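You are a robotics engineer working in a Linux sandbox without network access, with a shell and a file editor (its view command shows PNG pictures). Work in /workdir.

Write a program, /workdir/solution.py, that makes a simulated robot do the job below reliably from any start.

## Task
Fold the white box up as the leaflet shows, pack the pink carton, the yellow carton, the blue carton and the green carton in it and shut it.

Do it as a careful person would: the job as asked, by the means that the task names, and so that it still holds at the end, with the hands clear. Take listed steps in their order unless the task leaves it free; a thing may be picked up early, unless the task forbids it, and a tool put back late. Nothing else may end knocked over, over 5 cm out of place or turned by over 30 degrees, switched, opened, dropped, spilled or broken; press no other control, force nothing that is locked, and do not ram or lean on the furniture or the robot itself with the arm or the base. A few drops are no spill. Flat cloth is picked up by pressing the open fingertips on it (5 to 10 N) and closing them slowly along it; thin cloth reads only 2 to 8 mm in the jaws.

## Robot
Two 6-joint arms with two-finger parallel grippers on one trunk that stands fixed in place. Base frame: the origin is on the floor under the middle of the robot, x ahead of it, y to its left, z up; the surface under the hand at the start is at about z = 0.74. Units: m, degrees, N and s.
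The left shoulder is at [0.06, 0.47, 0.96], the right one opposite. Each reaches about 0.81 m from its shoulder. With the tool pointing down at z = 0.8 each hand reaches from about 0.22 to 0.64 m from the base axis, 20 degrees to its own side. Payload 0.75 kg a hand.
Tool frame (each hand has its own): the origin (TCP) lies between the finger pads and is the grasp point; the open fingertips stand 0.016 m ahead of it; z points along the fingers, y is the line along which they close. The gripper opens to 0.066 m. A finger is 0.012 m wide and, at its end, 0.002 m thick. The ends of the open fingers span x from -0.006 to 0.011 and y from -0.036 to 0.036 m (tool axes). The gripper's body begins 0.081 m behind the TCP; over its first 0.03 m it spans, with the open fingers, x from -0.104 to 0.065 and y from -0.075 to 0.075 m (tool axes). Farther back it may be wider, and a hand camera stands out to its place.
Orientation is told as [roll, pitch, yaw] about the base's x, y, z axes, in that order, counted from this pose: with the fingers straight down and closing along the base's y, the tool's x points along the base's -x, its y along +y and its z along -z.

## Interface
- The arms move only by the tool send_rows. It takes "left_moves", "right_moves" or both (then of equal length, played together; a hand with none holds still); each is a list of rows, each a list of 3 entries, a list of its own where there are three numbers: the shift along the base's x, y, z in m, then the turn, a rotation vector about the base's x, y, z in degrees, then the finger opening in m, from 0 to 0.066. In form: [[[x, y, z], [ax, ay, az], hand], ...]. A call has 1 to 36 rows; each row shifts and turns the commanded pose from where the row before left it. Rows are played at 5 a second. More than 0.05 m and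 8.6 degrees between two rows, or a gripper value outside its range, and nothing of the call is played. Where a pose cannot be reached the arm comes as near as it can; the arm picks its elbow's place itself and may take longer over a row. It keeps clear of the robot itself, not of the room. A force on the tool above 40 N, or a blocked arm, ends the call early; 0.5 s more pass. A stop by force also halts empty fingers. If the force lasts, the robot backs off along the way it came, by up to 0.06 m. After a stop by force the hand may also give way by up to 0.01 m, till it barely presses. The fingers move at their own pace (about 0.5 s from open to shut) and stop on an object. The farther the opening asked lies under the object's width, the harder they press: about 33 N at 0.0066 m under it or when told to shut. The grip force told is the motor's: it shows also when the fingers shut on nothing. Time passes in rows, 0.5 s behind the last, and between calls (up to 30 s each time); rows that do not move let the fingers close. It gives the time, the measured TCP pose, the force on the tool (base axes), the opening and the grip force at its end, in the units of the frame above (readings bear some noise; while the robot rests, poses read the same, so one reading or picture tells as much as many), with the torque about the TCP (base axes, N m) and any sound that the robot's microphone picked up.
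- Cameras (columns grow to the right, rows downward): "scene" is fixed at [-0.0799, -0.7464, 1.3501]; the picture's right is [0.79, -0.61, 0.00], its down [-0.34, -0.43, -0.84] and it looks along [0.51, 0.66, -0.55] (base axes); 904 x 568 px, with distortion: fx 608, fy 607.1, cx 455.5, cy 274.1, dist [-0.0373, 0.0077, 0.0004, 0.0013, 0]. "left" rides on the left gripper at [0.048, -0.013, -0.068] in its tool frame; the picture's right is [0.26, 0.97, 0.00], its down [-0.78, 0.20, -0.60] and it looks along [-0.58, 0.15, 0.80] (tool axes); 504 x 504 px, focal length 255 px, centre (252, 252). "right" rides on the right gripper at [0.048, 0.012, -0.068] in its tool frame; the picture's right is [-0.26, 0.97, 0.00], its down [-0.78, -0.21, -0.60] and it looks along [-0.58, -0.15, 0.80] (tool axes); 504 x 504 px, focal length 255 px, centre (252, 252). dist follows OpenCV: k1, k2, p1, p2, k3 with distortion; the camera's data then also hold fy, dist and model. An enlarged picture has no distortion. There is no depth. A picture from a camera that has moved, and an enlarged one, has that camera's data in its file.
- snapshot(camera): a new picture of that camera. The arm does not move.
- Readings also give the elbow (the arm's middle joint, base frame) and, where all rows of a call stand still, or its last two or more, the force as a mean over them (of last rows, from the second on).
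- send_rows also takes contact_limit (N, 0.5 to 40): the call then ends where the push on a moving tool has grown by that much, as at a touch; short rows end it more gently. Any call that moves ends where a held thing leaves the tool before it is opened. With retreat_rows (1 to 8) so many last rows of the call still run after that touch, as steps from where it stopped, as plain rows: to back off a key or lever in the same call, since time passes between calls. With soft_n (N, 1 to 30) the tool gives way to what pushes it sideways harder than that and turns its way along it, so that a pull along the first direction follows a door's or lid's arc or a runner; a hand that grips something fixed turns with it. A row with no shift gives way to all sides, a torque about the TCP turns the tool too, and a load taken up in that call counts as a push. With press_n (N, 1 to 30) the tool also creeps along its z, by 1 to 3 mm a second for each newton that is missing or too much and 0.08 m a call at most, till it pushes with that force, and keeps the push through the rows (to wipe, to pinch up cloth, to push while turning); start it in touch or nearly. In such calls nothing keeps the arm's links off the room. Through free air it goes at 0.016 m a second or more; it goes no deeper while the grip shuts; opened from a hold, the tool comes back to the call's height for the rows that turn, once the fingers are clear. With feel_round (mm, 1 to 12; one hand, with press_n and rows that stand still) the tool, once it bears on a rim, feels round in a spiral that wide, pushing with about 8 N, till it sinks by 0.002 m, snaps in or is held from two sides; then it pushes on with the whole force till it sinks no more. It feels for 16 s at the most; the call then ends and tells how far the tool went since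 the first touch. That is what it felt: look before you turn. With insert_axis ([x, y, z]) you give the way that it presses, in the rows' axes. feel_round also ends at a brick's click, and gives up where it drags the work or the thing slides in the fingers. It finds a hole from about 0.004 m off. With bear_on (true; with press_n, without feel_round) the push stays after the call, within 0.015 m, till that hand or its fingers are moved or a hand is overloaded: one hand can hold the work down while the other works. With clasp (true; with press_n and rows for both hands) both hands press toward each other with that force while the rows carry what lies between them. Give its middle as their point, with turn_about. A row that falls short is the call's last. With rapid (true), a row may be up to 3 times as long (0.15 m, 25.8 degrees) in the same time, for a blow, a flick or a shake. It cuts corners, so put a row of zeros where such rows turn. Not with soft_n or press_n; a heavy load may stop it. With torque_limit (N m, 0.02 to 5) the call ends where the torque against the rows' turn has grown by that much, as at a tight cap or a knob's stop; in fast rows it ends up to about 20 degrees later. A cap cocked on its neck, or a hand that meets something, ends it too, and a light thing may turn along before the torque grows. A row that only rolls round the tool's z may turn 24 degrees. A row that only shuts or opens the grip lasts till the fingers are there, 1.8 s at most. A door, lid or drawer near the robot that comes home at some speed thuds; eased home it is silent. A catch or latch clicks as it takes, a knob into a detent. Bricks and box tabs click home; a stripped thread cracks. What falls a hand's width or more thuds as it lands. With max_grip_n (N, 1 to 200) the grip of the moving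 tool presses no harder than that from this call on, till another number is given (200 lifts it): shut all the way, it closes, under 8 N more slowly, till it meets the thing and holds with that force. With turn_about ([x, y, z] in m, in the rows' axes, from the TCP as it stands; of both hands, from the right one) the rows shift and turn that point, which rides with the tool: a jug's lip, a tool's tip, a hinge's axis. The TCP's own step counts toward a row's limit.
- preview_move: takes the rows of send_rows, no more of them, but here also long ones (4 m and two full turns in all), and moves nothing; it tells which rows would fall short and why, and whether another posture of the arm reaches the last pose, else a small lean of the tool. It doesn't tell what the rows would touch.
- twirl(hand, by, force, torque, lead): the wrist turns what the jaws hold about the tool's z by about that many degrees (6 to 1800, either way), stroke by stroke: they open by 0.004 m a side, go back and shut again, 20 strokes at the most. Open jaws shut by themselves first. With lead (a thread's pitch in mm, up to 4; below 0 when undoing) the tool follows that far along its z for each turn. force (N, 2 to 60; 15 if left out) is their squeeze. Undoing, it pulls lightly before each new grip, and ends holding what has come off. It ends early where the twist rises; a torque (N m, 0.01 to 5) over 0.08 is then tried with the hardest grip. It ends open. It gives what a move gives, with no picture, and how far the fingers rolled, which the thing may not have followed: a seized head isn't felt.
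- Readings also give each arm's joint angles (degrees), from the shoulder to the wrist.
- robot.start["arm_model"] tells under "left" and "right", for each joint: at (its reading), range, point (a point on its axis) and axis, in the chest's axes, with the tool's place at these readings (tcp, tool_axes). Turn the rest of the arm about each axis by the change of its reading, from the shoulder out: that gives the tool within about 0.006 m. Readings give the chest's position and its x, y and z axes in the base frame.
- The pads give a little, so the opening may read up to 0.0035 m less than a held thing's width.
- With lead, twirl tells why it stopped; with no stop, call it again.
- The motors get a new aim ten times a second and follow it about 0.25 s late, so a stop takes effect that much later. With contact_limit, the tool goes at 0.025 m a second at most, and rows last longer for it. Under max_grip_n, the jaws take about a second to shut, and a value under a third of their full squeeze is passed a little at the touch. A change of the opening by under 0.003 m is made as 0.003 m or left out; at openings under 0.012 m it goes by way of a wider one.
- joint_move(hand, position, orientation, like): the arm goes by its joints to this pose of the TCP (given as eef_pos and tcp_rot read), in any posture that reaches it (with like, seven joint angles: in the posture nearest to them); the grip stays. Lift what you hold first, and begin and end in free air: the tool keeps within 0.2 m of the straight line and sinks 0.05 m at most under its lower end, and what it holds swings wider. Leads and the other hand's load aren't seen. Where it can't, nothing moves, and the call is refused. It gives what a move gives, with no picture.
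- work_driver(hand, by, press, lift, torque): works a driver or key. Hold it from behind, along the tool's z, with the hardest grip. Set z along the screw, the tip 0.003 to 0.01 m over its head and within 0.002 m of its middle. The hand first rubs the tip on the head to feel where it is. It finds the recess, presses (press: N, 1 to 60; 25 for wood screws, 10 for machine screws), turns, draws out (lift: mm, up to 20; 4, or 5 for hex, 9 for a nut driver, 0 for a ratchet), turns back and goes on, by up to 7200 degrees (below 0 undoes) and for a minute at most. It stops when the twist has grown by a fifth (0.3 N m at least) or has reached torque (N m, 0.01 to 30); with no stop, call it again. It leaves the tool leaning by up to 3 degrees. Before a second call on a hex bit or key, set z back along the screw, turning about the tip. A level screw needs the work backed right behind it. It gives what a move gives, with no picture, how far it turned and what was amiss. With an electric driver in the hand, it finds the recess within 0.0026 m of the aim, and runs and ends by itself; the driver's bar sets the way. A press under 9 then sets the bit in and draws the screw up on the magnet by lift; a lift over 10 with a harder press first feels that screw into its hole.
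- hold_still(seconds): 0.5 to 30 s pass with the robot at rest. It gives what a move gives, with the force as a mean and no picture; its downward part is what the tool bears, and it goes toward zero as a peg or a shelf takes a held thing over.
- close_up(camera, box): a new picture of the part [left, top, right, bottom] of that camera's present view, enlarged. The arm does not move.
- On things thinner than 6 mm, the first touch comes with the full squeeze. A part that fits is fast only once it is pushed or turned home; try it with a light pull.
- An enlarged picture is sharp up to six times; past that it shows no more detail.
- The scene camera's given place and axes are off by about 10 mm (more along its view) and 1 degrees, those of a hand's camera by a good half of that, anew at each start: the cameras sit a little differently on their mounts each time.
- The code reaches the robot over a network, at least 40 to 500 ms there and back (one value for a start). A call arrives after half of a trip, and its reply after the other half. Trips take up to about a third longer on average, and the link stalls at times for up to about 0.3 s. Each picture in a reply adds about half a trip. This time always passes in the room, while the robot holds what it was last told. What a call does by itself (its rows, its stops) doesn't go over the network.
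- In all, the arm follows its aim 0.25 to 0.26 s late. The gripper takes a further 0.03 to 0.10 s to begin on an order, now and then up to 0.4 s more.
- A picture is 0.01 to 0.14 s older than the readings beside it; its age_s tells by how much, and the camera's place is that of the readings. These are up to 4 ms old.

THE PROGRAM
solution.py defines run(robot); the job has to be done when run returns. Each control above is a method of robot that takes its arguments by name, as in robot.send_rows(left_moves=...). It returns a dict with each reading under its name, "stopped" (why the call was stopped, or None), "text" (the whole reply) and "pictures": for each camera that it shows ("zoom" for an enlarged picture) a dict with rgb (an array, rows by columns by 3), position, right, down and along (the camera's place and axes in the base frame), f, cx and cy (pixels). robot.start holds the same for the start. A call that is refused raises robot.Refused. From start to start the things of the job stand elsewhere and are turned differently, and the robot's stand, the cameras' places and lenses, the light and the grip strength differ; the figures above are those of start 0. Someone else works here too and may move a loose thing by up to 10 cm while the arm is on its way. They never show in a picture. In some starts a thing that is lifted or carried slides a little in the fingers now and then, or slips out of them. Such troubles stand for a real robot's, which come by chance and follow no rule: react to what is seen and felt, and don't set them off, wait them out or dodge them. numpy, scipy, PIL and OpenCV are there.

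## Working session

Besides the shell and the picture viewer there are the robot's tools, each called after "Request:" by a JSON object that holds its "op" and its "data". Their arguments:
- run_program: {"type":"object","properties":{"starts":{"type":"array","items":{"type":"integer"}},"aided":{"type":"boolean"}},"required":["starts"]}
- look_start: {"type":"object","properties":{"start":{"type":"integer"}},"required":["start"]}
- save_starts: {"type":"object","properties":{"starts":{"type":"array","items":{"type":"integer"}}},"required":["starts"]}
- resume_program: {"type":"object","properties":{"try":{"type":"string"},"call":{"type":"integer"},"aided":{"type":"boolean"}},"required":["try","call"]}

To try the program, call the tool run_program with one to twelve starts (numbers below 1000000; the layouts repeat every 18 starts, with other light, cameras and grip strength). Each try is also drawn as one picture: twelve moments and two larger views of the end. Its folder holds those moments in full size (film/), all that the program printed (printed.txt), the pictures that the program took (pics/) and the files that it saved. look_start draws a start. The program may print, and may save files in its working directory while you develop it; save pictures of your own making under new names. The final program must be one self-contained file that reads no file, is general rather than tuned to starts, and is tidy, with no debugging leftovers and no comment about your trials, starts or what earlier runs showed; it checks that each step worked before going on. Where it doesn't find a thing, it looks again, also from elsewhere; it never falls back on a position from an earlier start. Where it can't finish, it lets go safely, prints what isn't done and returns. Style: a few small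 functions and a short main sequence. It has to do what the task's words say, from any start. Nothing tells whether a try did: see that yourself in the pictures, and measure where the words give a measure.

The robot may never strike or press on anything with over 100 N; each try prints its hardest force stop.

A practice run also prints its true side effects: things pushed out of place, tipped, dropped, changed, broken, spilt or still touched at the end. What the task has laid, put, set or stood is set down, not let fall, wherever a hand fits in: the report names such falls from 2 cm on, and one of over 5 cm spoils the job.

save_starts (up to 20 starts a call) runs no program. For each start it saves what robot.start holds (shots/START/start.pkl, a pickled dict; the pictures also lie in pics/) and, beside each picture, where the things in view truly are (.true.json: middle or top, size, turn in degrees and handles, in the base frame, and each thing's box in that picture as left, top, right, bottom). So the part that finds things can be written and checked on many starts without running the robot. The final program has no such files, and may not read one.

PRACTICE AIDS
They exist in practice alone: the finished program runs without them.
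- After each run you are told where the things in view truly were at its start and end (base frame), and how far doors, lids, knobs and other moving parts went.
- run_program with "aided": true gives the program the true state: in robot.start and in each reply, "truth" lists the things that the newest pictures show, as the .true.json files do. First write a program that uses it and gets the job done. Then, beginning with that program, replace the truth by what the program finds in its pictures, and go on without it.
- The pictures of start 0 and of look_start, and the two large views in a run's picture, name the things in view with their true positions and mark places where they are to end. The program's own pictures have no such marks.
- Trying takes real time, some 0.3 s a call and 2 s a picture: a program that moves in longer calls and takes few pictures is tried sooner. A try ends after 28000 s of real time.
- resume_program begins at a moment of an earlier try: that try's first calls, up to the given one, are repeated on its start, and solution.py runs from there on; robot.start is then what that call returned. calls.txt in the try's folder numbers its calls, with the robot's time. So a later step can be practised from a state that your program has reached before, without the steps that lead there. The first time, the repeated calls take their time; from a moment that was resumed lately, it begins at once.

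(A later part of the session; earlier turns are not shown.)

```bash
cd /workdir && cat src/c_fold.py
```

```text
# ---------------------------------------------------------------- folding a flap with one hand

INNER, MIDDLE, OUTER = -1, 0, 1
# For each flap: the point of its crease where the hand works, and its length.
FLAPS = {'left side': ((-96.5, 0), 53), 'right side': ((96.5, 0), 53), 'wall top': ((0, -135), 58.5),
         'inner wall': ((0, -141.5), 52),
         'left lid wing': ((-92.2, 222), 44.5), 'right lid wing': ((92.2, 222), 44.5),
         'lid flap': ((0, 287.2), 44.3)}


class Section:
    """An upright plane through a line on the table, in which a hand works; x runs outward from the line."""

    def __init__(self, cell, arm, point, outward, side=None):
        self.arm, self.origin, self.out = arm, cell.at(*point), cell.way(*outward)
        self.axis = np.cross(Z, self.out)
        self.side = side or min((1, -1), key=lambda k: abs(
            inverse(arm.hand, self.origin, pointing_down(k * self.out))[5]))

    def pose(self, finger, x, z, lean, gap, press=0.0, pull=0.0, squeeze=0.0):
        """One fingertip at (x, z), the hand leaning outward by `lean`, pressing down with it and pulling inward."""
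        R = turn(self.axis * lean) @ pointing_down(self.side * self.out)
        tip = self.origin + self.out * x + Z * z
        return Pose(tip - R[:, 1] * self.side * finger * gap / 2, R, gap, -Z * press - self.out * pull,
                    self.side * finger, squeeze)

    def tip(self, arm, finger):
        p, R = arm.pose()
        p = p + R[:, 1] * self.side * finger * arm.opening / 2 - self.origin
        return np.array([p @ self.out, p[2]])

    def lean(self):
        return turn_vector(self.arm.pose()[1] @ pointing_down(self.side * self.out).T) @ self.axis

    def most_roll(self, pin, wanted):
        """How far the hand can roll inward about its inner fingertip."""
        for roll in np.arange(0, wanted + 1, 3):
            if not can_take(self.arm.hand, *self.pose(INNER, pin, CARD, -roll, 55)[:2]):
                return roll - 3
        return wanted


def set_after(bend):
    """The angle that a crease keeps after it was bent so far."""
    return max(0, 0.65 * (bend - 11))


def bend_for(angle):
    return angle / 0.65 + 11


def bend_by_finger(tip, lean, length):
    """How far a flap is bent by the outer finger, whose pad is toed in."""
    pad = np.array([sin(lean + 8), cos(lean + 8)])
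    points = tip - (0, HALF_CARD) + pad * np.arange(0, 60, 0.25)[:, None]
    points = points[np.linalg.norm(points, axis=1) <= max(length, np.linalg.norm(points[0]))]
    return (atan2(points[:, 1], points[:, 0]) + np.degrees(HALF_CARD / np.linalg.norm(points, axis=1))).max()


def hover(cell, arm, name, pin):
    """Bring the open hand over a flap, its inner fingertip over the place to pin."""
    point, length = FLAPS[name]
    cell.name = name
    section = Section(cell, arm, point, PANELS[name].outward)
    cell.travel(arm, section.pose(INNER, pin, length * sin(min(cell.angle(name), 90)) + 25, 0, OPEN))
    return section


def firmer(arm, press):
    """The press to ask for next, so that the force reads a safe way under the robot's limit."""
    return np.clip(press + 0.6 * (26 - np.linalg.norm(arm.force)), 6, 46)


def bear_down(cell, arm, pose):
    """Press with the hand in this pose, harder step by step; gives the press that it was last asked for."""
    press = 14
    cell.move(arm, [pose._replace(press=-Z * 2), pose._replace(press=-Z * press)])
    for _ in range(3):
        if arm.force[2] > 21:
            break
        press += min(14, 25 - arm.force[2])
        cell.move(arm, [pose._replace(press=-Z * press)])
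    return press


def let_go(cell, section, name, press, low, high):
    """Roll the hand upright and open it while it still pins the card; then lift it and look at the flap."""
    arm, (point, length) = section.arm, FLAPS[name]
    cell.wait(1.5)
    lean, pin, gap, press = section.lean(), section.tip(arm, INNER)[0], arm.opening, max(10, press * 0.45)
    count = int(max((OPEN - gap) / 5, abs(lean) / 6)) + 1
    cell.move(arm, [arm.goal()._replace(press=-Z * press)] + [
        section.pose(INNER, pin, CARD, lean * (1 - k), gap + (OPEN - gap) * k, press)
        for k in np.arange(1, count + 1) / count], shift=12, angle=7)
    cell.move(arm, [section.pose(INNER, pin, z, 0, OPEN) for z in (8, length + 35)], shift=24, max_grip_n=200)
    cell.inspect(arm, point, crease=Crease(name, max(low, 0), high))


def straddle(cell, name):
    """Where to pin the card, and how wide to open the hand so that the outer fingertip just clears the flap."""
    angle, length = cell.angle(name), FLAPS[name][1]
    edge = max(length * cos(angle), 0) + HALF_CARD * sin(angle) + 3 + np.clip(angle / 10, 0, 2)
    pin = -4 if name == 'inner wall' else max(edge - OPEN, -49)
    return pin, min(OPEN, edge - pin + (12 if angle > 60 else 0))


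def set_pin(cell, arm, name):
    """Set the open hand down astride a flap, its inner fingertip pressing on the card and its outer on the table."""
    point, length = FLAPS[name]
    side = hover(cell, arm, name, straddle(cell, name)[0]).side
    cell.forget(angle_index(name), 2)
    if not cell.look(arm, 0):
        cell.look(arm, 16, 4)
    section = Section(cell, arm, point, PANELS[name].outward, side)
    pin, gap = straddle(cell, name)
    cell.move(arm, [section.pose(INNER, pin, z, 2.8, gap) for z in (length * sin(min(cell.angle(name), 90)) + 15, 8)],
              shift=12)
    arm.trim()
    press = bear_down(cell, arm, section.pose(INNER, pin, CARD, 2.8, gap))
    trace(cell, arm, section, 'P%.0f' % press, cell.name)
    return section, section.tip(arm, INNER)[0], press


def peel(cell, arm, name):
    """Pinch a flat flap by its cut edge, and roll the hand about the pin before the edge creeps off the finger."""
    section, pin, press = set_pin(cell, arm, name)
    angle, length, press = cell.angle(name), FLAPS[name][1], firmer(arm, press)
    slope = atan2(length * sin(angle), length * cos(angle) - pin)

    def pinching(roll):
        gap = (np.sqrt(length ** 2 - (pin * sin(roll + slope)) ** 2) - pin * cos(roll + slope)) * cos(slope)
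        return section.pose(INNER, pin, CARD, -roll, gap - 1 - roll / 30, press, 0, 6)

    rolls = np.arange(1, section.most_roll(pin, 45) + 1, 4)
    cell.move(arm, [pinching(roll) for roll in (-2.8, -2.8, -2.8, *rolls)], max_grip_n=10)
    trace(cell, arm, section, 'peel', cell.name)
    let_go(cell, section, name, press, angle - 8, 60)


def push_over(cell, arm, name, bend):
    """Push a raised flap with the outer finger's pad up to this bend, leaning the hand after it."""
    section, pin, press = set_pin(cell, arm, name)
    angle, length, lean = cell.angle(name), FLAPS[name][1], -2.8
    aim, roll, closed, reached = pin, section.most_roll(pin, 45 if pin > -40 else 27), 6, 0
    narrowest = max(0, (HALF_CARD * (1 + cos(bend)) - pin * sin(bend)) / sin(bend - roll))
    for _ in range(24):
        before, earlier, press = arm.opening, reached, firmer(arm, press)
        gap = max(before - (min(closed, 8) if closed > 2 else 0), narrowest)
        pose = section.pose(INNER, aim, CARD, -lean, gap, press, 0, min(8, gap - narrowest + 1 + arm.grip / 5))
        grip = 22 if reached > 115 else 9 if closed > 2 else np.clip(11 - lean / 5, 3, 9)
        if not cell.move(arm, [pose] * (2 if lean < 0 else 1), angle=2.5, max_grip_n=grip):
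            break
        slip, closed = section.tip(arm, INNER)[0] - pin, before - arm.opening
        reached = bend_by_finger(section.tip(arm, OUTER) - (min(slip, 0), 0), -lean, length)
        if reached > bend - 1.5 or (lean == roll and closed < 1 and reached < earlier + 1):
            break
        if lean > 15 and arm.force @ section.out < 13:
            aim = np.clip(aim - 0.7 * slip, pin - 14, pin + 2)
        lean = min(roll, max(lean, reached - 45) if closed > 2 else lean + 12)
    trace(cell, arm, section, 'sw%.0f/%.0f' % (reached, press), cell.name)
    let_go(cell, section, name, press, angle - 8, max(angle, set_after(reached + 25)) + 8)
    return reached


def fold_flap(cell, arm, name, low, high, limit=172):
    """Fold a flap, by no more than `limit`, till it stays between these angles."""
    bend = min(bend_for((low + high) / 2), limit)
    for _ in range(9):
        if cell.angle(name) >= low:
            return
        if cell.angle(name) < 24:
            peel(cell, arm, name)
            continue
        reached = push_over(cell, arm, name, bend)
        if reached > limit - 4 and cell.angle(name) > low - 3:
            return
        if reached > bend - 5:
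            bend = min(max(bend, reached + ((low + high) / 2 - cell.angle(name)) / 0.65), limit)
    raise Failed(f'the {name} does not stay folded')


def drag(cell, arm, centre, yaw, hold=(0, 0)):
    """Slide the blank to another place under the open fingertips."""
    start, spin = cell.at(*hold, CARD), wrap(yaw - cell.x[YAW])
    end = np.array([*centre, start[2]]) + turn(Z * spin) @ cell.way(*hold)
    R = Section(cell, arm, hold, (1, 0)).pose(MIDDLE, 0, 0, 0, OPEN).R
    cell.travel(arm, Pose(start + Z * 12, R, OPEN))
    cell.move(arm, [Pose(start, R, OPEN, -Z * press) for press in (2, 14)])
    aim, R = end, turn(Z * spin) @ R
    log('drag',arm.force,arm.pose()[0]-start)
    for _ in range(3):
        cell.move(arm, [Pose(aim, R, OPEN, -Z * 14)], shift=9, angle=2.5)
        log('drag',arm.force,arm.pose()[0]-end)
        miss = (end - arm.pose()[0]) * [1, 1, 0]
        if np.linalg.norm(miss) < 4:
            break
        aim = aim + miss
    cell.move(arm, [Pose(end + Z * z, R, OPEN) for z in (2, 20)])
    cell.x[CENTRE][:2], cell.x[YAW] = centre, yaw
    cell.inspect(arm, (0, 20), 32, 10)


def carry(cell, arm, centre, yaw):
    """Slide the box to another place by its front wall."""
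    def holding(rise, gap):
        return Pose(cell.at(40, -78, 36 + rise), pointing_down(cell.way(0, -1)), gap)

    cell.travel(arm, holding(45, 36), height=90)
    cell.move(arm, [holding(0, 36)], shift=15)
    cell.move(arm, [holding(0, 0)], max_grip_n=25)
    cell.x[CENTRE][:2], cell.x[YAW] = centre, yaw
    cell.move(arm, [holding(0, 0)], shift=12, angle=3)
    cell.move(arm, [holding(0, 36)] * 2 + [holding(45, 36)], max_grip_n=200)
    cell.inspect(arm, (0, 60))
```

```bash
cd /workdir && cat src/d_walls.py src/f_lid.py
```

```text
# ---------------------------------------------------------------- the ears

def ear_grip(cell, name, angle, side, rise=0.0):
    """Place and axes of a hand that holds an ear from above when it is bent by this angle."""
    x, k = cell.x.copy(), NAMES.index(name)
    x[angle_index(name)] = angle
    Rs, shifts = place_panels(x[CENTRE], x[YAW], x[ANGLES])
    sx, sy = np.sign(PANELS[name].crease)
    across, down = Rs[k][:, 2] * side, Rs[k][:, 0] * -sx
    return (Rs[k] @ (sx * (130 + rise), sy * 112.5, 0) + shifts[k],
            np.column_stack([np.cross(across, down), across, down]))


def fold_ear(cell, arm, name, bend):
    """Take an ear by its top edge and swing it about its crease."""
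    start = cell.angle(name)
    side = min((1, -1), key=lambda k: abs(inverse(arm.hand, *ear_grip(cell, name, (start + bend) / 2, k))[5]))

    def hold(angle, gap, rise=0.0):
        return Pose(*ear_grip(cell, name, angle, side, rise), gap)

    cell.travel(arm, hold(start, 24, 40))
    cell.move(arm, [hold(start, 24)], shift=12)
    cell.move(arm, [hold(start, 0)], max_grip_n=10)
    cell.move(arm, [hold(angle, 0) for angle in np.linspace(start, bend, 20)], angle=7)
    etrace(cell, arm, name, hold(bend, 0))
    cell.wait(2)
    cell.move(arm, [hold(angle, 0) for angle in np.linspace(bend, set_after(bend), 9)], angle=7)
    cell.move(arm, [hold(set_after(bend), 16), hold(set_after(bend), 16), hold(set_after(bend), 16, 40)],
              max_grip_n=200)
    cell.expect(name, set_after(bend), 5)
    cell.inspect(arm, np.array(PANELS[name].crease) * 0.4, crease=Crease(name, start, 110))


# ---------------------------------------------------------------- the front wall

def on_front_wall(angle, height):
    """A point of the front wall's outer face, in the section through its crease."""
    return np.array([height * cos(angle) + HALF_CARD * sin(angle), height * sin(angle) + HALF_CARD * (1 - cos(angle))])


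def on_rolled_wall(angle):
    """The point near the inner wall's edge where a fingertip rolls it in, at this angle from upright."""
    return np.array([-2 - 41 * sin(angle), 57 + 41 * cos(angle)])


def leaning_back(cell, lean):
    """Axes of a hand that leans over the lid, its fingers side by side along the front wall."""
    return turn(cell.way(-lean, 0)) @ pointing_down(cell.way(-1, 0))


def pin_base(cell, arm):
    R = leaning_back(cell, 25)
    cell.travel(arm, Pose(cell.at(0, 25, 15), R, 40), height=95)
    cell.move(arm, [Pose(cell.at(0, 25, CARD + 2), R, 40, -Z * press) for press in (2, 28)])


def raise_front_wall(cell, section):
    """Lift the front wall by the inner wall, till the outer fingertip fits under it and can push it upright."""
    arm, inner = section.arm, cell.angle('inner wall')

    def holding(front, gap, reach=38):
        slope = front + 5 + min(inner, 85 - front)
        place = 60 * np.array([cos(front), sin(front)]) + reach * np.array([cos(slope), sin(slope)])
        return section.pose(MIDDLE, *place + (0, HALF_CARD), 90 - slope, gap)

    if cell.angle('front wall') < 20:
        cell.travel(arm, holding(0, 40, 70), height=85)
        cell.move(arm, [holding(0, 40)], shift=15)
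        cell.move(arm, [holding(0, 0)], max_grip_n=12)
        cell.move(arm, [holding(front, 0) for front in (12, 24, 38, 52)], shift=7)
        cell.wait(0.5)
        cell.move(arm, [holding(front, 0) for front in (40, 28)], shift=7)
        cell.move(arm, [holding(28, OPEN)] * 2 + [section.pose(OUTER, 72, 25, 20, OPEN)], shift=15, max_grip_n=200)
    cell.move(arm, [section.pose(OUTER, 62, 14, 33, OPEN)], shift=15)
    cell.move(arm, [section.pose(OUTER, *on_front_wall(front, 44), 33 + front / 7, OPEN, pull=3)
                    for front in (20, 35, 50, 65, 87)], shift=7)


def roll_inner_wall(cell, section):
    """Push the inner wall down into the box with the inner fingertip, while the outer backs the front wall."""
    arm = section.arm

    def go(angle, press):
        inner = on_rolled_wall(angle)
        across = np.array([2.5, min(44, inner[1])]) - inner
        cell.move(arm, [section.pose(INNER, *inner, atan2(-across[1], across[0]), np.linalg.norm(across), press)],
                  shift=5, angle=4)
        x, z = section.tip(arm, INNER) - (-2, 57)
        peek(cell, arm, section, '%d/%d' % (angle, press))
        return atan2(-x, z)

    for angle in (58, 78, 98):
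        angle = go(angle, 0)
    press = 8
    for _ in range(20):
        before, angle = angle, go(min(angle + 12, 168), press * (sin(angle) + 0.4 * (angle > 130)))
        if arm.opening < 16:
            return
        press = min(24, press + 4 * (angle < before + 6))
    raise Failed('the inner wall does not roll in')


def press_tabs_home(cell, section):
    """Bear on the wall top with the right hand while the left squeezes the tabs into their slots."""
    left, right, R = cell.left, cell.right, turn(cell.way(0, 6)) @ leaning_back(cell, 6)
    cell.move(right, [Pose(cell.at(0, 25, 20), right.goal().R, OPEN), Pose(cell.at(20, 25, 95), right.goal().R, OPEN),
                      Pose(cell.at(70, -10, 105), R, OPEN), Pose(cell.at(88, -75, 105), R, OPEN)])
    for name, angle in (('front wall', 90), ('wall top', 45), ('inner wall', 125), ('left side', 88),
                        ('right side', 88), ('left front ear', 90), ('right front ear', 90)):
        cell.expect(name, angle, 3)
    cell.look(right, 12, 4)
    cell.move(right, [Pose(cell.at(80, -76, 72), R, 0)])
    right.trim()
    press = 14
    cell.move(right, [Pose(cell.at(80, -76, z), R, 0) for z in (72, 63)], shift=5)
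    cell.move(left, [left.goal()._replace(gap=0)], max_grip_n=4)
    for grip in (4, 4, 8, 12, 18, 28, 28):
        cell.move(right, [Pose(cell.at(80, -76, 57), R, 0, -Z * press)] * 2)
        press = firmer(right, press)
        cell.move(left, [left.goal()._replace(gap=0)], max_grip_n=grip)
        peek(cell, left, section, 'g%s' % grip); log('   right', Section(cell,right,(0,-81.5),(0,-1)).tip(right, MIDDLE), right.force, press)


# ---------------------------------------------------------------- the lid

LID_HINGE, LID = np.array([-3, 55.0]), 152.2


def heading(angle):
    return np.array([cos(angle), sin(angle)])


def on_wall_top(cell, rise, press=0.0):
    """The left hand's open fingertips on the front wall, the hand leaning out of the lid's way."""
    R = turn(cell.way(45, 0)) @ pointing_down(cell.way(1, 0))
    return Pose(cell.at(58, -77.5, 60.5 + rise), R, 44, -Z * press)


def pin_wall_top(cell, arm):
    cell.travel(arm, on_wall_top(cell, 70)._replace(p=cell.at(40, -130, 130), gap=OPEN), height=110)
    cell.look(arm, 12, 4)
    cell.move(arm, [on_wall_top(cell, rise) for rise in (30, 7)])
    arm.trim()
    cell.move(arm, [on_wall_top(cell, 0, press) for press in (2, 20)])
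    log('pin', arm.force, arm.pose()[0] - on_wall_top(cell, 0).p)


def lift_lid(cell, arm):
    """Lift the lid by its flap, so that it stays high enough for the fingers to pass under its end."""
    section, flap = Section(cell, arm, (0, 81.5), (0, 1)), cell.angle('lid flap')

    def holding(angle, gap, reach=26):
        place = 205 * heading(angle) + reach * heading(angle * 1.1 + flap)
        return section.pose(MIDDLE, *place + (0, HALF_CARD), 90 - flap - angle * 1.1, gap)

    cell.travel(arm, holding(0, 36, 65), height=95)
    cell.move(arm, [holding(0, 36)], shift=15)
    cell.move(arm, [holding(0, 0)], max_grip_n=10)
    cell.move(arm, [holding(angle, 0) for angle in range(10, 51, 10)], shift=14)
    peek(cell, arm, section, 'lifted')
    cell.wait(1)
    cell.move(arm, [holding(angle, 0) for angle in (40, 30, 18)], shift=14)
    cell.move(arm, [holding(18, 36)] * 2 + [holding(18, 36, 65)], shift=15, max_grip_n=200)
    peek(cell, arm, section, 'let go')


def raise_lid(cell, arm):
    """Push the lid and the back wall upright from behind, with the fingers shut."""
    def behind(angle, reach, lean):
        y, z = reach * heading(angle) + 4 * heading(angle - 90)
        return Pose(cell.at(-45, 81.5 + y, HALF_CARD + z), leaning_back(cell, lean), 0)

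    cell.travel(arm, behind(4, 245, 40), height=140)
    cell.move(arm, [behind(*pose) for pose in ((4, 188, 40), (25, 188, 40), (45, 183, 42), (65, 174, 48),
                                               (80, 162, 55), (90, 160, 55))], shift=14)


def on_lid(slope, reach):
    """A point of the lid's outer face, in the section through its crease."""
    return LID_HINGE + reach * heading(slope) + HALF_CARD * heading(slope + 90)


def tuck_flap(cell, arm):
    """Lower the lid under one fingertip, while the other bends the flap in, till its edge is behind the front wall."""
    section, free = Section(cell, arm, (-45, 81.5), (0, -1), 1), cell.angle('lid flap')

    def pushing(slope, lean, gap):
        return section.pose(INNER, *on_lid(slope, 110), lean, gap)

    def hooking(slope, flap, reach):
        inner = on_lid(slope, reach)
        outer = LID_HINGE + LID * heading(slope) + 29 * heading(slope - flap) + HALF_CARD * heading(slope - flap + 90)
        x, z = outer - inner
        return section.pose(INNER, *inner, atan2(-z, x), min(OPEN, np.hypot(x, z)))

    cell.move(arm, [pushing(90, -55, 0), pushing(75, -55, 0), pushing(60, -55, 0), pushing(45, -52, 0)], shift=12)
    cell.move(arm, [pushing(45, -52, OPEN)], shift=4, max_grip_n=200)
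    cell.move(arm, [hooking(*pose) for pose in ((42, free - 15, 110), (38, free + 5, 110))], shift=5, angle=4)
    for pose in ((34, 100, 104), (29, 112, 98), (24, 116, 95), (19, 118, 95), (15, 116, 95), (12, 112, 95)):
        arm.trim()
        cell.move(arm, [hooking(*pose)], shift=5, angle=4)
        peek(cell, arm, section, 'h%d/%d' % pose[:2])
    cell.move(arm, [section.pose(INNER, *on_lid(11, 95), 5, OPEN), section.pose(INNER, *on_lid(10, 95), -15, OPEN)], shift=5)
    peek(cell, arm, section, 'unhook')
    return section
```

```bash
cd /workdir && cat dev/x.py dev/xc.py dev/devtools.py dev/go.sh dev/b2.py dev/lg.py dev/an15.py
```

```text
def run(robot):
    c=Cell(robot); rng=np.random.default_rng(int(abs(c.right.q[0])*100)); out=[]
    for gap in (66,0):
        robot.send_rows(right_moves=[[[0,0,0],[0,0,0],gap/1000]]*3); c.wait(.5); a=c.right; p0,R0=a.aim
        n=0
        while n<55:
            R=turn(unit([*rng.normal(size=2),0])*rng.choice([0,10,20,35]))@pointing_down(turn(Z*rng.uniform(-130,130))@Y)
            y,z=rng.uniform(-350,-50),rng.choice([742,742,775,797,830,870,900])
            if not all(can_take('right',np.array([x,y,z]),R) for x in (350,220)): continue
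            n+=1; lo,hi=130,330
            for _ in range(7):
                m=(lo+hi)/2; up=np.array([350,y,z])-R@TIPS
                r=robot.preview_move(right_moves=[[((up-p0)/1000).tolist(),turn_vector(R@R0.T).tolist(),gap/1000],[[(m-350)/1000,0,0],[0,0,0],gap/1000]])
                if "robot's body" in r['text']: lo=m
                else: hi=m
            out.append((gap,R,y,z,(lo+hi)/2))
    pickle.dump(out,open('probe.pkl','wb'))
def rep(c,a,S,tag,name):
    p,R=a.pose(); lean=turn_vector(R@pointing_down(S.side*S.out).T); t=TRUTH.get('white box')
    log('%-7s t%.0f'%(tag,c.reply['clock']),'out',S.tip(a,1),'in',S.tip(a,-1),'lean %.1f pitch %.1f yaw %.1f'%(lean@S.axis,lean@S.out,lean[2]),'F',np.array([a.force@S.out,a.force@S.axis,a.force[2]]).round(),'gap %.1f'%a.opening,a.grip,'ang',[TRUTH.get(n,{}).get('now') for n in name.split(',')],t and '%.0f'%((np.array(t['centre'])*1e3-S.origin)@S.out))
def survey(c):
    a=c.right
    c.travel(a,Pose(np.array([370,-140,980.]),turn(X*10)@pointing_down(X),OPEN)); c.look(a,160,180)
    c.travel(a,Pose(c.at(-40,0,90),pointing_down(c.way(-1,0)),OPEN)); c.look(a,0)
    c.travel(a,Pose(c.at(0,200,130),pointing_down(c.way(0,-1)),OPEN)); c.look(a,0)
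    c.travel(a,Pose(c.at(0,80,110),pointing_down(c.way(1,0)),OPEN)); c.look(a,0)
    log(c.x[:9],np.sqrt(np.diag(c.covariance))[:22],c.mounts['right'].misfit)
def between(S,o,i,press=0,squeeze=0):
    d=np.array(o)-i
    return S.pose(INNER,*i,atan2(-d[1],d[0]),np.linalg.norm(d),press,0,squeeze)
def on_front(f,h): return np.array([h*cos(f)+1.5*sin(f),h*sin(f)+1.5-1.5*cos(f)])
def chain(f,w,i,reach,off=1.5):
    ways=np.array([[cos(a),sin(a)] for a in (f,f+w,f+w+i,f+w+i-90)])
    return np.array([0,1.5])+np.array([53.5,6.5,reach,off])@ways
def cal_left(c):
    l=c.left
    for i,(p,w,tilt) in enumerate((((0,-230,170),(1,0),0),((0,-170,90),(0,1),0),((-30,-200,110),(-1,0),25),((20,-190,110),(1,0),25))):
        c.travel(l,Pose(c.at(*p),turn(c.way(1,0)*tilt)@pointing_down(c.way(*w)),OPEN)); c.look(l,30 if i==0 else 0)


# ======== development only
import pickle, builtins
np.set_printoptions(precision=1, suppress=True, linewidth=170)
_log=open('log.txt','w')
def log(*a):
    builtins.print(*a,file=_log); _log.flush()
TRUTH={}
def note(r):
    for t in r.get('truth',[]) or []: TRUTH[t['name'].replace('white box ','')]=t
def short(n): return ''.join(w[0] for w in n.split())
def true_angles(r=None):
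    T={t['name'].replace('white box ',''):t for t in (r or {}).get('truth',[]) or []} if r else TRUTH
    return ' '.join('%s=%.1f'%(short(k),t['now']) for k,t in sorted(T.items()) if 'now' in t and abs(t['now'])>0.15)
def save(c):
    with open('states.pkl','ab') as f: pickle.dump((c.reply['clock'],{k:v for k,v in c.__dict__.items() if k in ('x','covariance','memo')},{h:(tuple(m.camera),np.packbits(m.clear),m.misfit) for h,m in c.mounts.items()},[{k:(tuple(v) if k=='last' else v) for k,v in a.__dict__.items()} for a in c.arms]),f)
_move,_look,_init=Cell.play,Cell.look,Cell.__init__
def _i(c,robot):
    _init(c,robot)
    if 'SAVED' in globals():
        _,d,m,arms=SAVED; c.__dict__.update(d)
        c.mounts={h:Mount(Camera(*v[0]),np.unpackbits(v[1]).reshape(504,504)>0,v[2]) for h,v in m.items()}
        for a,d in zip(c.arms,arms): a.__dict__.update(d); a.last=Pose(*a.last)
def _m(c,paths,**k):
    for arm,path in paths.items():
        bad,q=[],arm.want
        for p in path:
            q=inverse(arm.hand,p.p,p.R,q)
            if not can_take(arm.hand,p.p,p.R,q): bad.append((p,q))
        if bad: log('   REACH',arm.hand,len(bad),'of',len(path),'d%.0f'%np.linalg.norm(wrist_from_shoulder(arm.hand,*bad[-1][0][:2])),bad[-1][1])
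    ok=_move(c,paths,**k); note(c.reply)
    if not ok: log('   STOP t%.0f'%c.reply['clock'],(c.reply['stopped'] or '')[:75],[v for k,v in c.reply.items() if 'out of reach' in k])
    s=[v for k,v in c.reply.items() if ('sound' in k or 'heard' in k) and v]
    if s: log('   SOUND',s)
    save(c); return ok
NLOOK=[0]
def _l(c,arm,*a,**k):
    before=dict(x=c.x.copy(),cov=c.covariance.copy()); snap=c.robot.snapshot; got={}
    class R:
        def snapshot(s,**k): got.update(snap(**k)); return got
    robot,c.robot=c.robot,R()
    try: ok=_look(c,arm,*a,**k)
    finally: c.robot=robot
    note(got); view,x,exp,found=c.seen; t=TRUTH.get('white box'); NLOOK[0]+=1
    c.reply['clock']=got.get('clock',c.reply['clock'])
    err='err %s %.0f'%(x[18:20]-np.array(t['centre'][:2])*1e3,wrap(x[YAW]-t['yaw'])) if t and any(u['name']=='white box' for u in got['truth']) else ''
    log('look%d'%NLOOK[0],arm.hand[0],'t%.0f'%c.reply['clock'],'ok' if ok else 'FAIL','%.2f/%d'%(c.share,len(exp)),x[18:22],err,'|',' '.join('%s=%.0f'%(short(n),v) for n,v in zip(NAMES[1:],x[ANGLES]) if abs(v)>1),'| true',true_angles(got))
    im=view.rgb[...,::-1].copy(); cam=view.camera(x); uv=pixels(cam,rim_points(*place_panels(x[CENTRE],x[YAW],x[ANGLES]),slice(None)))
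    for i in exp: cv2.circle(im,tuple(np.int32(uv[i]+.5).tolist()),1,(0,200,0) if i in found else (0,0,255),-1)
    cv2.imwrite('look%02d.jpg'%NLOOK[0],im)
    pickle.dump(dict(before,hand=arm.hand,q=view.q,png=cv2.imencode('.png',view.rgb)[1],mount=(tuple(view.mount.camera),np.packbits(view.mount.clear),view.mount.misfit),other=c.other(arm).pose(),a=tuple(tuple(v) if isinstance(v,tuple) else v for v in a),k={n:tuple(v) if isinstance(v,tuple) else v for n,v in k.items()},truth=got.get('truth'),after=x),open('look%02d.pkl'%NLOOK[0],'wb'))
    save(c); return ok
Cell.play,Cell.look,Cell.__init__=_m,_l,_i

def trace(c,a,S,tag,name):
    if name in('wall top','inner wall'): name='wall top,inner wall'
    p,R=a.pose(); lean=turn_vector(R@pointing_down(S.side*S.out).T); t=TRUTH.get('white box')
    log('%-6s t%.0f'%(tag,c.reply['clock']),'o',S.tip(a,1),'i',S.tip(a,-1),'l %.1f'%(lean@S.axis),'F',np.array([a.force@S.out,a.force@S.axis,a.force[2]]).round().astype(int),'g %.1f/%.0f'%(a.opening,a.grip),*[TRUTH.get(n,{}).get('now') for n in name.split(',')])
def etrace(c,a,name,pose):
    p,R=a.pose(); r=c.robot.snapshot(camera='scene'); note(r)
    log(name,'t%.0f'%c.reply['clock'],'err',p-pose.p,turn_vector(R@pose.R.T),'F',a.force,'g %.1f/%.0f'%(a.opening,a.grip),true_angles(r),TRUTH['white box']['centre'],TRUTH['white box']['yaw'])
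def peek(c,a,S,tag,box=None):
    r=c.robot.close_up(camera='scene',box=box) if box else c.robot.snapshot(camera='scene'); note(r); t=TRUTH['white box']
    p,R=a.pose(); lean=turn_vector(R@pointing_down(S.side*S.out).T)
    log('%-6s t%.0f'%(tag,c.reply['clock']),'o',S.tip(a,1),'i',S.tip(a,-1),'l %.0f'%(lean@S.axis),'F',np.array([a.force@S.out,a.force@S.axis,a.force[2]]).round().astype(int),'g %.0f/%.0f'%(a.opening,a.grip),true_angles(r),(np.array(t['centre'])*1e3).round().astype(int),t['yaw'])
#!/bin/bash
cd /workdir; cat dev/xc.py dev/x.py > dev/xx.py; python3 dev/b2.py dev/xx.py "$@"
"""b2.py exp.py [run clock] : solution.py = src/*.py + devtools + exp (+ saved state)"""
import sys,pickle,glob
src=''.join(open(f).read() for f in sorted(glob.glob('/workdir/src/*.py')))
if sys.argv[1]!='final':
    src+=open('/workdir/dev/devtools.py').read()
    if len(sys.argv)>2:
        d=glob.glob('/workdir/runs/%03d_*'%int(sys.argv[2].split(':')[0])+(sys.argv[2].split(':')[1] if ':' in sys.argv[2] else ''))[0]; t=float(sys.argv[3]); f=open(d+'/states.pkl','rb'); S=[]
        try:
            while True: S.append(pickle.load(f))
        except EOFError: pass
        st=min(S[::-1],key=lambda x:abs(x[0]-t))
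        import zlib,base64
        src+='import zlib,base64\nSAVED=pickle.loads(zlib.decompress(base64.b64decode(%r)))\n'%base64.b64encode(zlib.compress(pickle.dumps(st)))
        calls=[l.split() for l in open(d+'/calls.txt')]
        print(d.split('/')[-1],'clock',st[0],'call',min(calls,key=lambda l:abs(float(l[1])-st[0]))[:4])
    src+=open(sys.argv[1]).read()
compile(src,'solution.py','exec')
open('/workdir/solution.py','w').write(src)
"""compact log of the last run: looks show only creases that changed"""
import sys,re,glob
n=sys.argv[1] if len(sys.argv)>1 and sys.argv[1]!='-' else sorted(glob.glob('/workdir/runs/*'))[-1].split('/')[-1][:3]
skip=re.compile(sys.argv[2]) if len(sys.argv)>2 else None
for d in sorted(glob.glob('/workdir/runs/%s*'%n)):
    print(d.split('/')[-1]); E={};T={}
    for l in open(d+'/log.txt'):
        l=re.sub(r' +',' ',l.strip()).replace('[ ','[').replace(' ]',']')
        m=re.match(r'(look\d+ .*?)\|(.*)\| true(.*)',l)
        if m:
            e,t=[{k:float(v) for k,v in re.findall(r'(\w+)=([-\d.]+)',s)} for s in m.group(2,3)]
            ch=[k for k in sorted(set(e)|set(t)) if abs(e.get(k,0)-E.get(k,0))>2.5 or (k in t and abs(t[k]-T.get(k,0))>2)]
            for k in ch: E[k]=e.get(k,0); T[k]=t.get(k,T.get(k,0))
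            l=re.sub(r'(\d)\.\d*(?=[ \]])',r'\1',m.group(1).split('err')[0])+('e'+m.group(1).split('err')[1] if 'err' in m.group(1) else '')+' '.join('%s=%.0f/%s'%(k,e.get(k,0),'%.0f'%t[k] if k in t else '?') for k in ch)
        else:
            def f(m):
                k,v=m.group(1),float(m.group(2))
                if abs(v-T.get(k,0))<1: return ''
                T[k]=v; return ' %s=%.0f'%(k,v)
            l=re.sub(r' (\w+)=([-\d.]+)',f,l)
        if not (skip and skip.search(l)): print(l[:200])
    p=open(d+'/printed.txt').read().strip().split('\n')
    print('\n'.join(x[:200] for x in p[-3:]))
import sys; sys.path.insert(0,'/workdir/dev')
from replay import *
def surveyed(s):
    S=pickle.load(open('shots/%d/start.pkl'%s,'rb')); A={h:Arm(h,S) for h in ('left','right')}; M={h:find_mount(A[h],S['pictures'][h]) for h in A}; V=[]; c=None
    def add(h,q,pic,*a,**k):
        v=View(h,q,M[h],c.x,FAR,pic); c.view=lambda arm:v; ok=c.look(None,*a,**k) if a else None; V.append(v); return ok
    for i in (1,2,3,4):
        d=load('runs/061_start%d/look%02d.pkl'%(s,i))
        if c is None: c=cell_of(d); add('right',A['right'].q,S['pictures']['right'],160,180)
        add('right',d['q'],{'rgb':d['view'].rgb},30,8,moved=False)
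    for d in pickle.load(open('runs/061_start%d/shots.pkl'%s,'rb')):
        ok=add(d['hand'],d['q'],{'rgb':cv2.imdecode(d['pic']['rgb'],1)},40,10,moved=False); print(d['hand'][0],ok,end=' ')
    add('left',A['left'].q,S['pictures']['left'])
    return c,V,d['truth']
if __name__=='__main__':
  G=np.stack(np.meshgrid(np.arange(760,140,-4.),np.arange(420,-760,-4.),indexing='ij'),-1); rows=[]
  for s in map(int,sys.argv[1:]):
    c,V,_=surveyed(s); ims=[]
    for v in V:
        cam=v.camera(c.x); P=np.insert(G,2,740,-1); uv=np.float32(pixels(cam,P)); ok=v.shows(uv)&((P-cam.eye)@cam.R[:,2]>20)
        ims.append(cv2.remap(v.rgb[...,::-1].copy(),uv[...,0],uv[...,1],1)*ok[...,None])
    ims+=[ims[0]*0]*(12-len(ims)); rows+=[np.hstack(ims[:6]),np.hstack(ims[6:12])]
  cv2.imwrite('pics/s.png',np.vstack(rows))
```

View /workdir/start0/pics/000_scene.png

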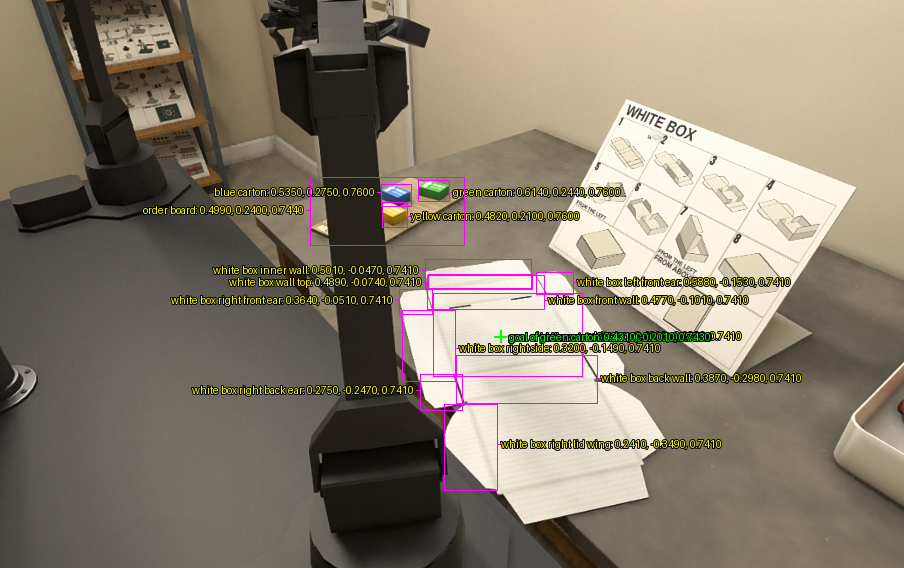

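```bash
cd /workdir && ls runs/058* | head -20; for r in 061_start7 068_start15 058_start15 059_start15 074_start15; do echo "=== $r"; f=$(ls runs/$r/*.py 2>/dev/null | head -1); [ -n "$f" ] && awk '/^def cal_left/{p=1} p' $f | tail -n +5 | cut -c1-260 | head -60; done; ls dev
```

```text
calls.txt
film
film.png
log.txt
pics
printed.txt
solution.py
states.pkl
=== 061_start7
def run(robot):
    c=Cell(robot); l=c.left; out=[]
    def shot(a):
        r=robot.snapshot(camera=a.hand); p=dict(r['pictures'][a.hand]); p['rgb']=cv2.imencode('.png',p['rgb'])[1]
        out.append(dict(hand=a.hand,q=a.q.copy(),pic=p,truth=r['truth'])); note(r)
    survey(c)
    c.travel(c.right,Pose(np.array([330,-200,960.]),turn(Y*-15)@pointing_down(Y),OPEN)); shot(c.right)
    c.travel(c.right,Pose(np.array([300,-330,960.]),pointing_down(Y),OPEN)); shot(c.right)
    c.travel(l,Pose(np.array([420,200,980.]),turn(Y*15)@pointing_down(Y),OPEN)); shot(l)
    for n in ('pink carton','green carton'):
        if n in TRUTH:
            p=np.array(TRUTH[n]['centre'])*1e3; d=unit((p-SHOULDER['left'])*[1,1,0]); far=np.linalg.norm((p-SHOULDER['left'])[:2])
            R=turn(np.cross(Z,d)*-np.clip((far-480)/5,0,35))@pointing_down(np.cross(Z,d))
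            c.travel(l,Pose(p-R[:,2]*110,R,OPEN)); shot(l)
    pickle.dump(out,open('shots.pkl','wb'))
=== 068_start15
def run(robot):
    c=Cell(robot); a=c.right; l=c.left; S=Section(c,a,(0,81.5),(0,1)); B=[330,150,630,370]
    R=turn(c.way(35,0))@pointing_down(c.way(-1,0))
    c.travel(l,Pose(c.at(0,-120,150),R,OPEN),height=140); c.look(l,20,5,moved=False)
    c.travel(l,Pose(c.at(0,-79,70),R,OPEN)); c.move(l,[Pose(c.at(0,-79,59),R,OPEN,-Z*p) for p in (2,16)]); log(l.force)
    for n in ('left back ear','right back ear'): fold_ear(c,a,n,162)
    c.move(l,[Pose(c.at(0,-85,90),R,OPEN)])
    S=Section(c,a,(0,81.5),(0,1))
    c.travel(a,Pose(c.at(0,250,130),pointing_down(Y),OPEN))
    c.travel(l,side_grip(c,110,OPEN),height=140); c.look(l,12,4)
    hold_side(c,l); peek(c,l,Section(c,l,(-96.5,0),(-1,0)),'hold')
    lift_lid(c,a)
    start=behind_lid(c,8,175,40)
    c.travel(a,start,height=140)
    for ang,reach,lean in ((8,135,40),(25,135,40),(45,130,42),(65,120,48),(80,105,55),(90,100,55),(105,95,55),(120,92,50)):
        c.move(a,[behind_lid(c,ang,reach,lean)],shift=12); peek(c,a,S,'a%d'%ang,None)
    c.move(l,[side_grip(c,0,30)]*2+[side_grip(c,0,30)._replace(p=c.at(-96.5,-75,105)),side_grip(c,0,30)._replace(p=c.at(-96.5,-200,150))],max_grip_n=200)
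    for ang,reach,lean in ((135,88,45),(150,85,40),(160,85,35),(168,88,30),(175,95,30),(180,105,30)):
        c.move(a,[behind_lid(c,ang,reach,lean)],shift=8); peek(c,a,S,'a%d'%ang,None)
    for p in (5,12):
        c.move(a,[behind_lid(c,180,125,30,p)],shift=8); peek(c,a,S,'p%d'%p)
    c.wait(3)
    c.move(a,[behind_lid(c,180,125,30)._replace(p=c.at(0,-40,z)) for z in (65,130)],shift=10); c.travel(a,Pose(c.at(0,150,220),pointing_down(X),OPEN),height=200); peek(c,a,S,'off',B)
    c.wait(5); peek(c,a,S,'later')
=== 058_start15
def run(robot):
    c=Cell(robot); a=c.right; l=c.left; B=[330,190,600,360]
    S=Section(c,l,(-52,-81.5),(0,-1),1); SR=Section(c,a,(0,-81.5),(0,-1))
    c.move(a,[a.goal()._replace(p=a.goal().p+c.way(0,1.5),press=-Z*50)]*2); peek(c,l,S,'p',B); log('   right',SR.tip(a,MIDDLE),a.force)
    for grip in (3,5,7,9,12,18,28):
        c.move(l,[l.goal()._replace(gap=0)],max_grip_n=grip); c.wait(0.5)
        peek(c,l,S,'g%d'%grip); log('   right',SR.tip(a,MIDDLE),a.force)
    peek(c,l,S,'home',B)
    c.move(l,[l.goal()._replace(gap=20)]*3); peek(c,l,S,'open')
    c.move(a,[a.goal()._replace(p=a.goal().p+Z*40,press=np.zeros(3))]); peek(c,l,S,'rup',B)
=== 059_start15
def run(robot):
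    c=Cell(robot); a=c.right; l=c.left; B=[330,190,600,360]
    S=Section(c,l,(-52,-81.5),(0,-1),1); SR=Section(c,a,(0,-81.5),(0,-1))
    c.move(l,[S.pose(MIDDLE,-1,110,0,24)],max_grip_n=200)
    c.travel(l,Pose(np.array([330,230,950.]),pointing_down(Y),OPEN))
    for n,v in (('wall top',83),('inner wall',97),('front wall',90)): c.expect(n,v,1)
    c.inspect(a,(0,0))
    R=leaning_back(c,6)
    c.travel(a,Pose(c.at(30,-77,70),R,0)); c.move(a,[Pose(c.at(30,-77,60),R,0)],shift=5)
    for p in (15,28,38,46):
        c.move(a,[Pose(c.at(30,-76,56),R,0,-Z*p)]*2); peek(c,a,SR,'p%d'%p)
        if a.force[2]>28: break
    c.move(a,[Pose(c.at(30,-76,90),R,0)]); peek(c,a,SR,'up')
    fold_flap(c,a,'left lid wing',96,104)
    fold_flap(c,a,'lid flap',97,105)
    drag(c,a,(360,-90),180,(0,30))
    fold_flap(c,a,'right lid wing',96,104)
    drag(c,a,(310,-50),180,(0,30))
=== 074_start15
def close(c):
    a=c.right; l=c.left; B=[330,150,630,370]
    lift_lid(c,a); raise_lid(c,a); S=tuck_flap(c,a)
    for s in (6,2,-1):
        c.move(a,[S.pose(INNER,*on_lid(s,100),-15,OPEN)],shift=5); peek(c,a,S,'s%d'%s)
    c.move(l,[on_wall_top(c,0),on_wall_top(c,8),on_wall_top(c,0)._replace(p=c.at(58,-200,150))]); peek(c,a,S,'left off')
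    c.wait(3)
    c.move(a,[S.pose(INNER,95,z,-15,OPEN) for z in (65,130)],shift=10); c.travel(a,Pose(c.at(100,150,220),pointing_down(X),OPEN),height=200); peek(c,a,S,'off',B)
    for t in (5,20): c.wait(t); peek(c,a,S,'later')
def run(robot):
    c=Cell(robot); close(c)
an1.py
an10.py
an11.py
an12.py
an13.py
an14.py
an15.py
an2.py
an3.py
an4.py
an5.py
an6.py
an7.py
an8.py
an9.py
b2.py
build.py
cal2.pkl
devtools.py
e1.py
e10.py
e11.py
e12.py
e13.py
e14.py
e15.py
e16.py
e2.py
e3.py
e4.py
e5.py
e6.py
e7.py
e8.py
e9.py
geo.py
go.sh
last.sh
lg.py
lib.py
lib0.py
ls.sh
maps.py
maps2.py
maps3.py
ortho.py
prims.py
reg.py
replay.py
rp32.py
sheet.py
src_bak1
tips.npy
vis.py
x.py
x1.py
x42.py
x47.py
xc.py
xx.py
```

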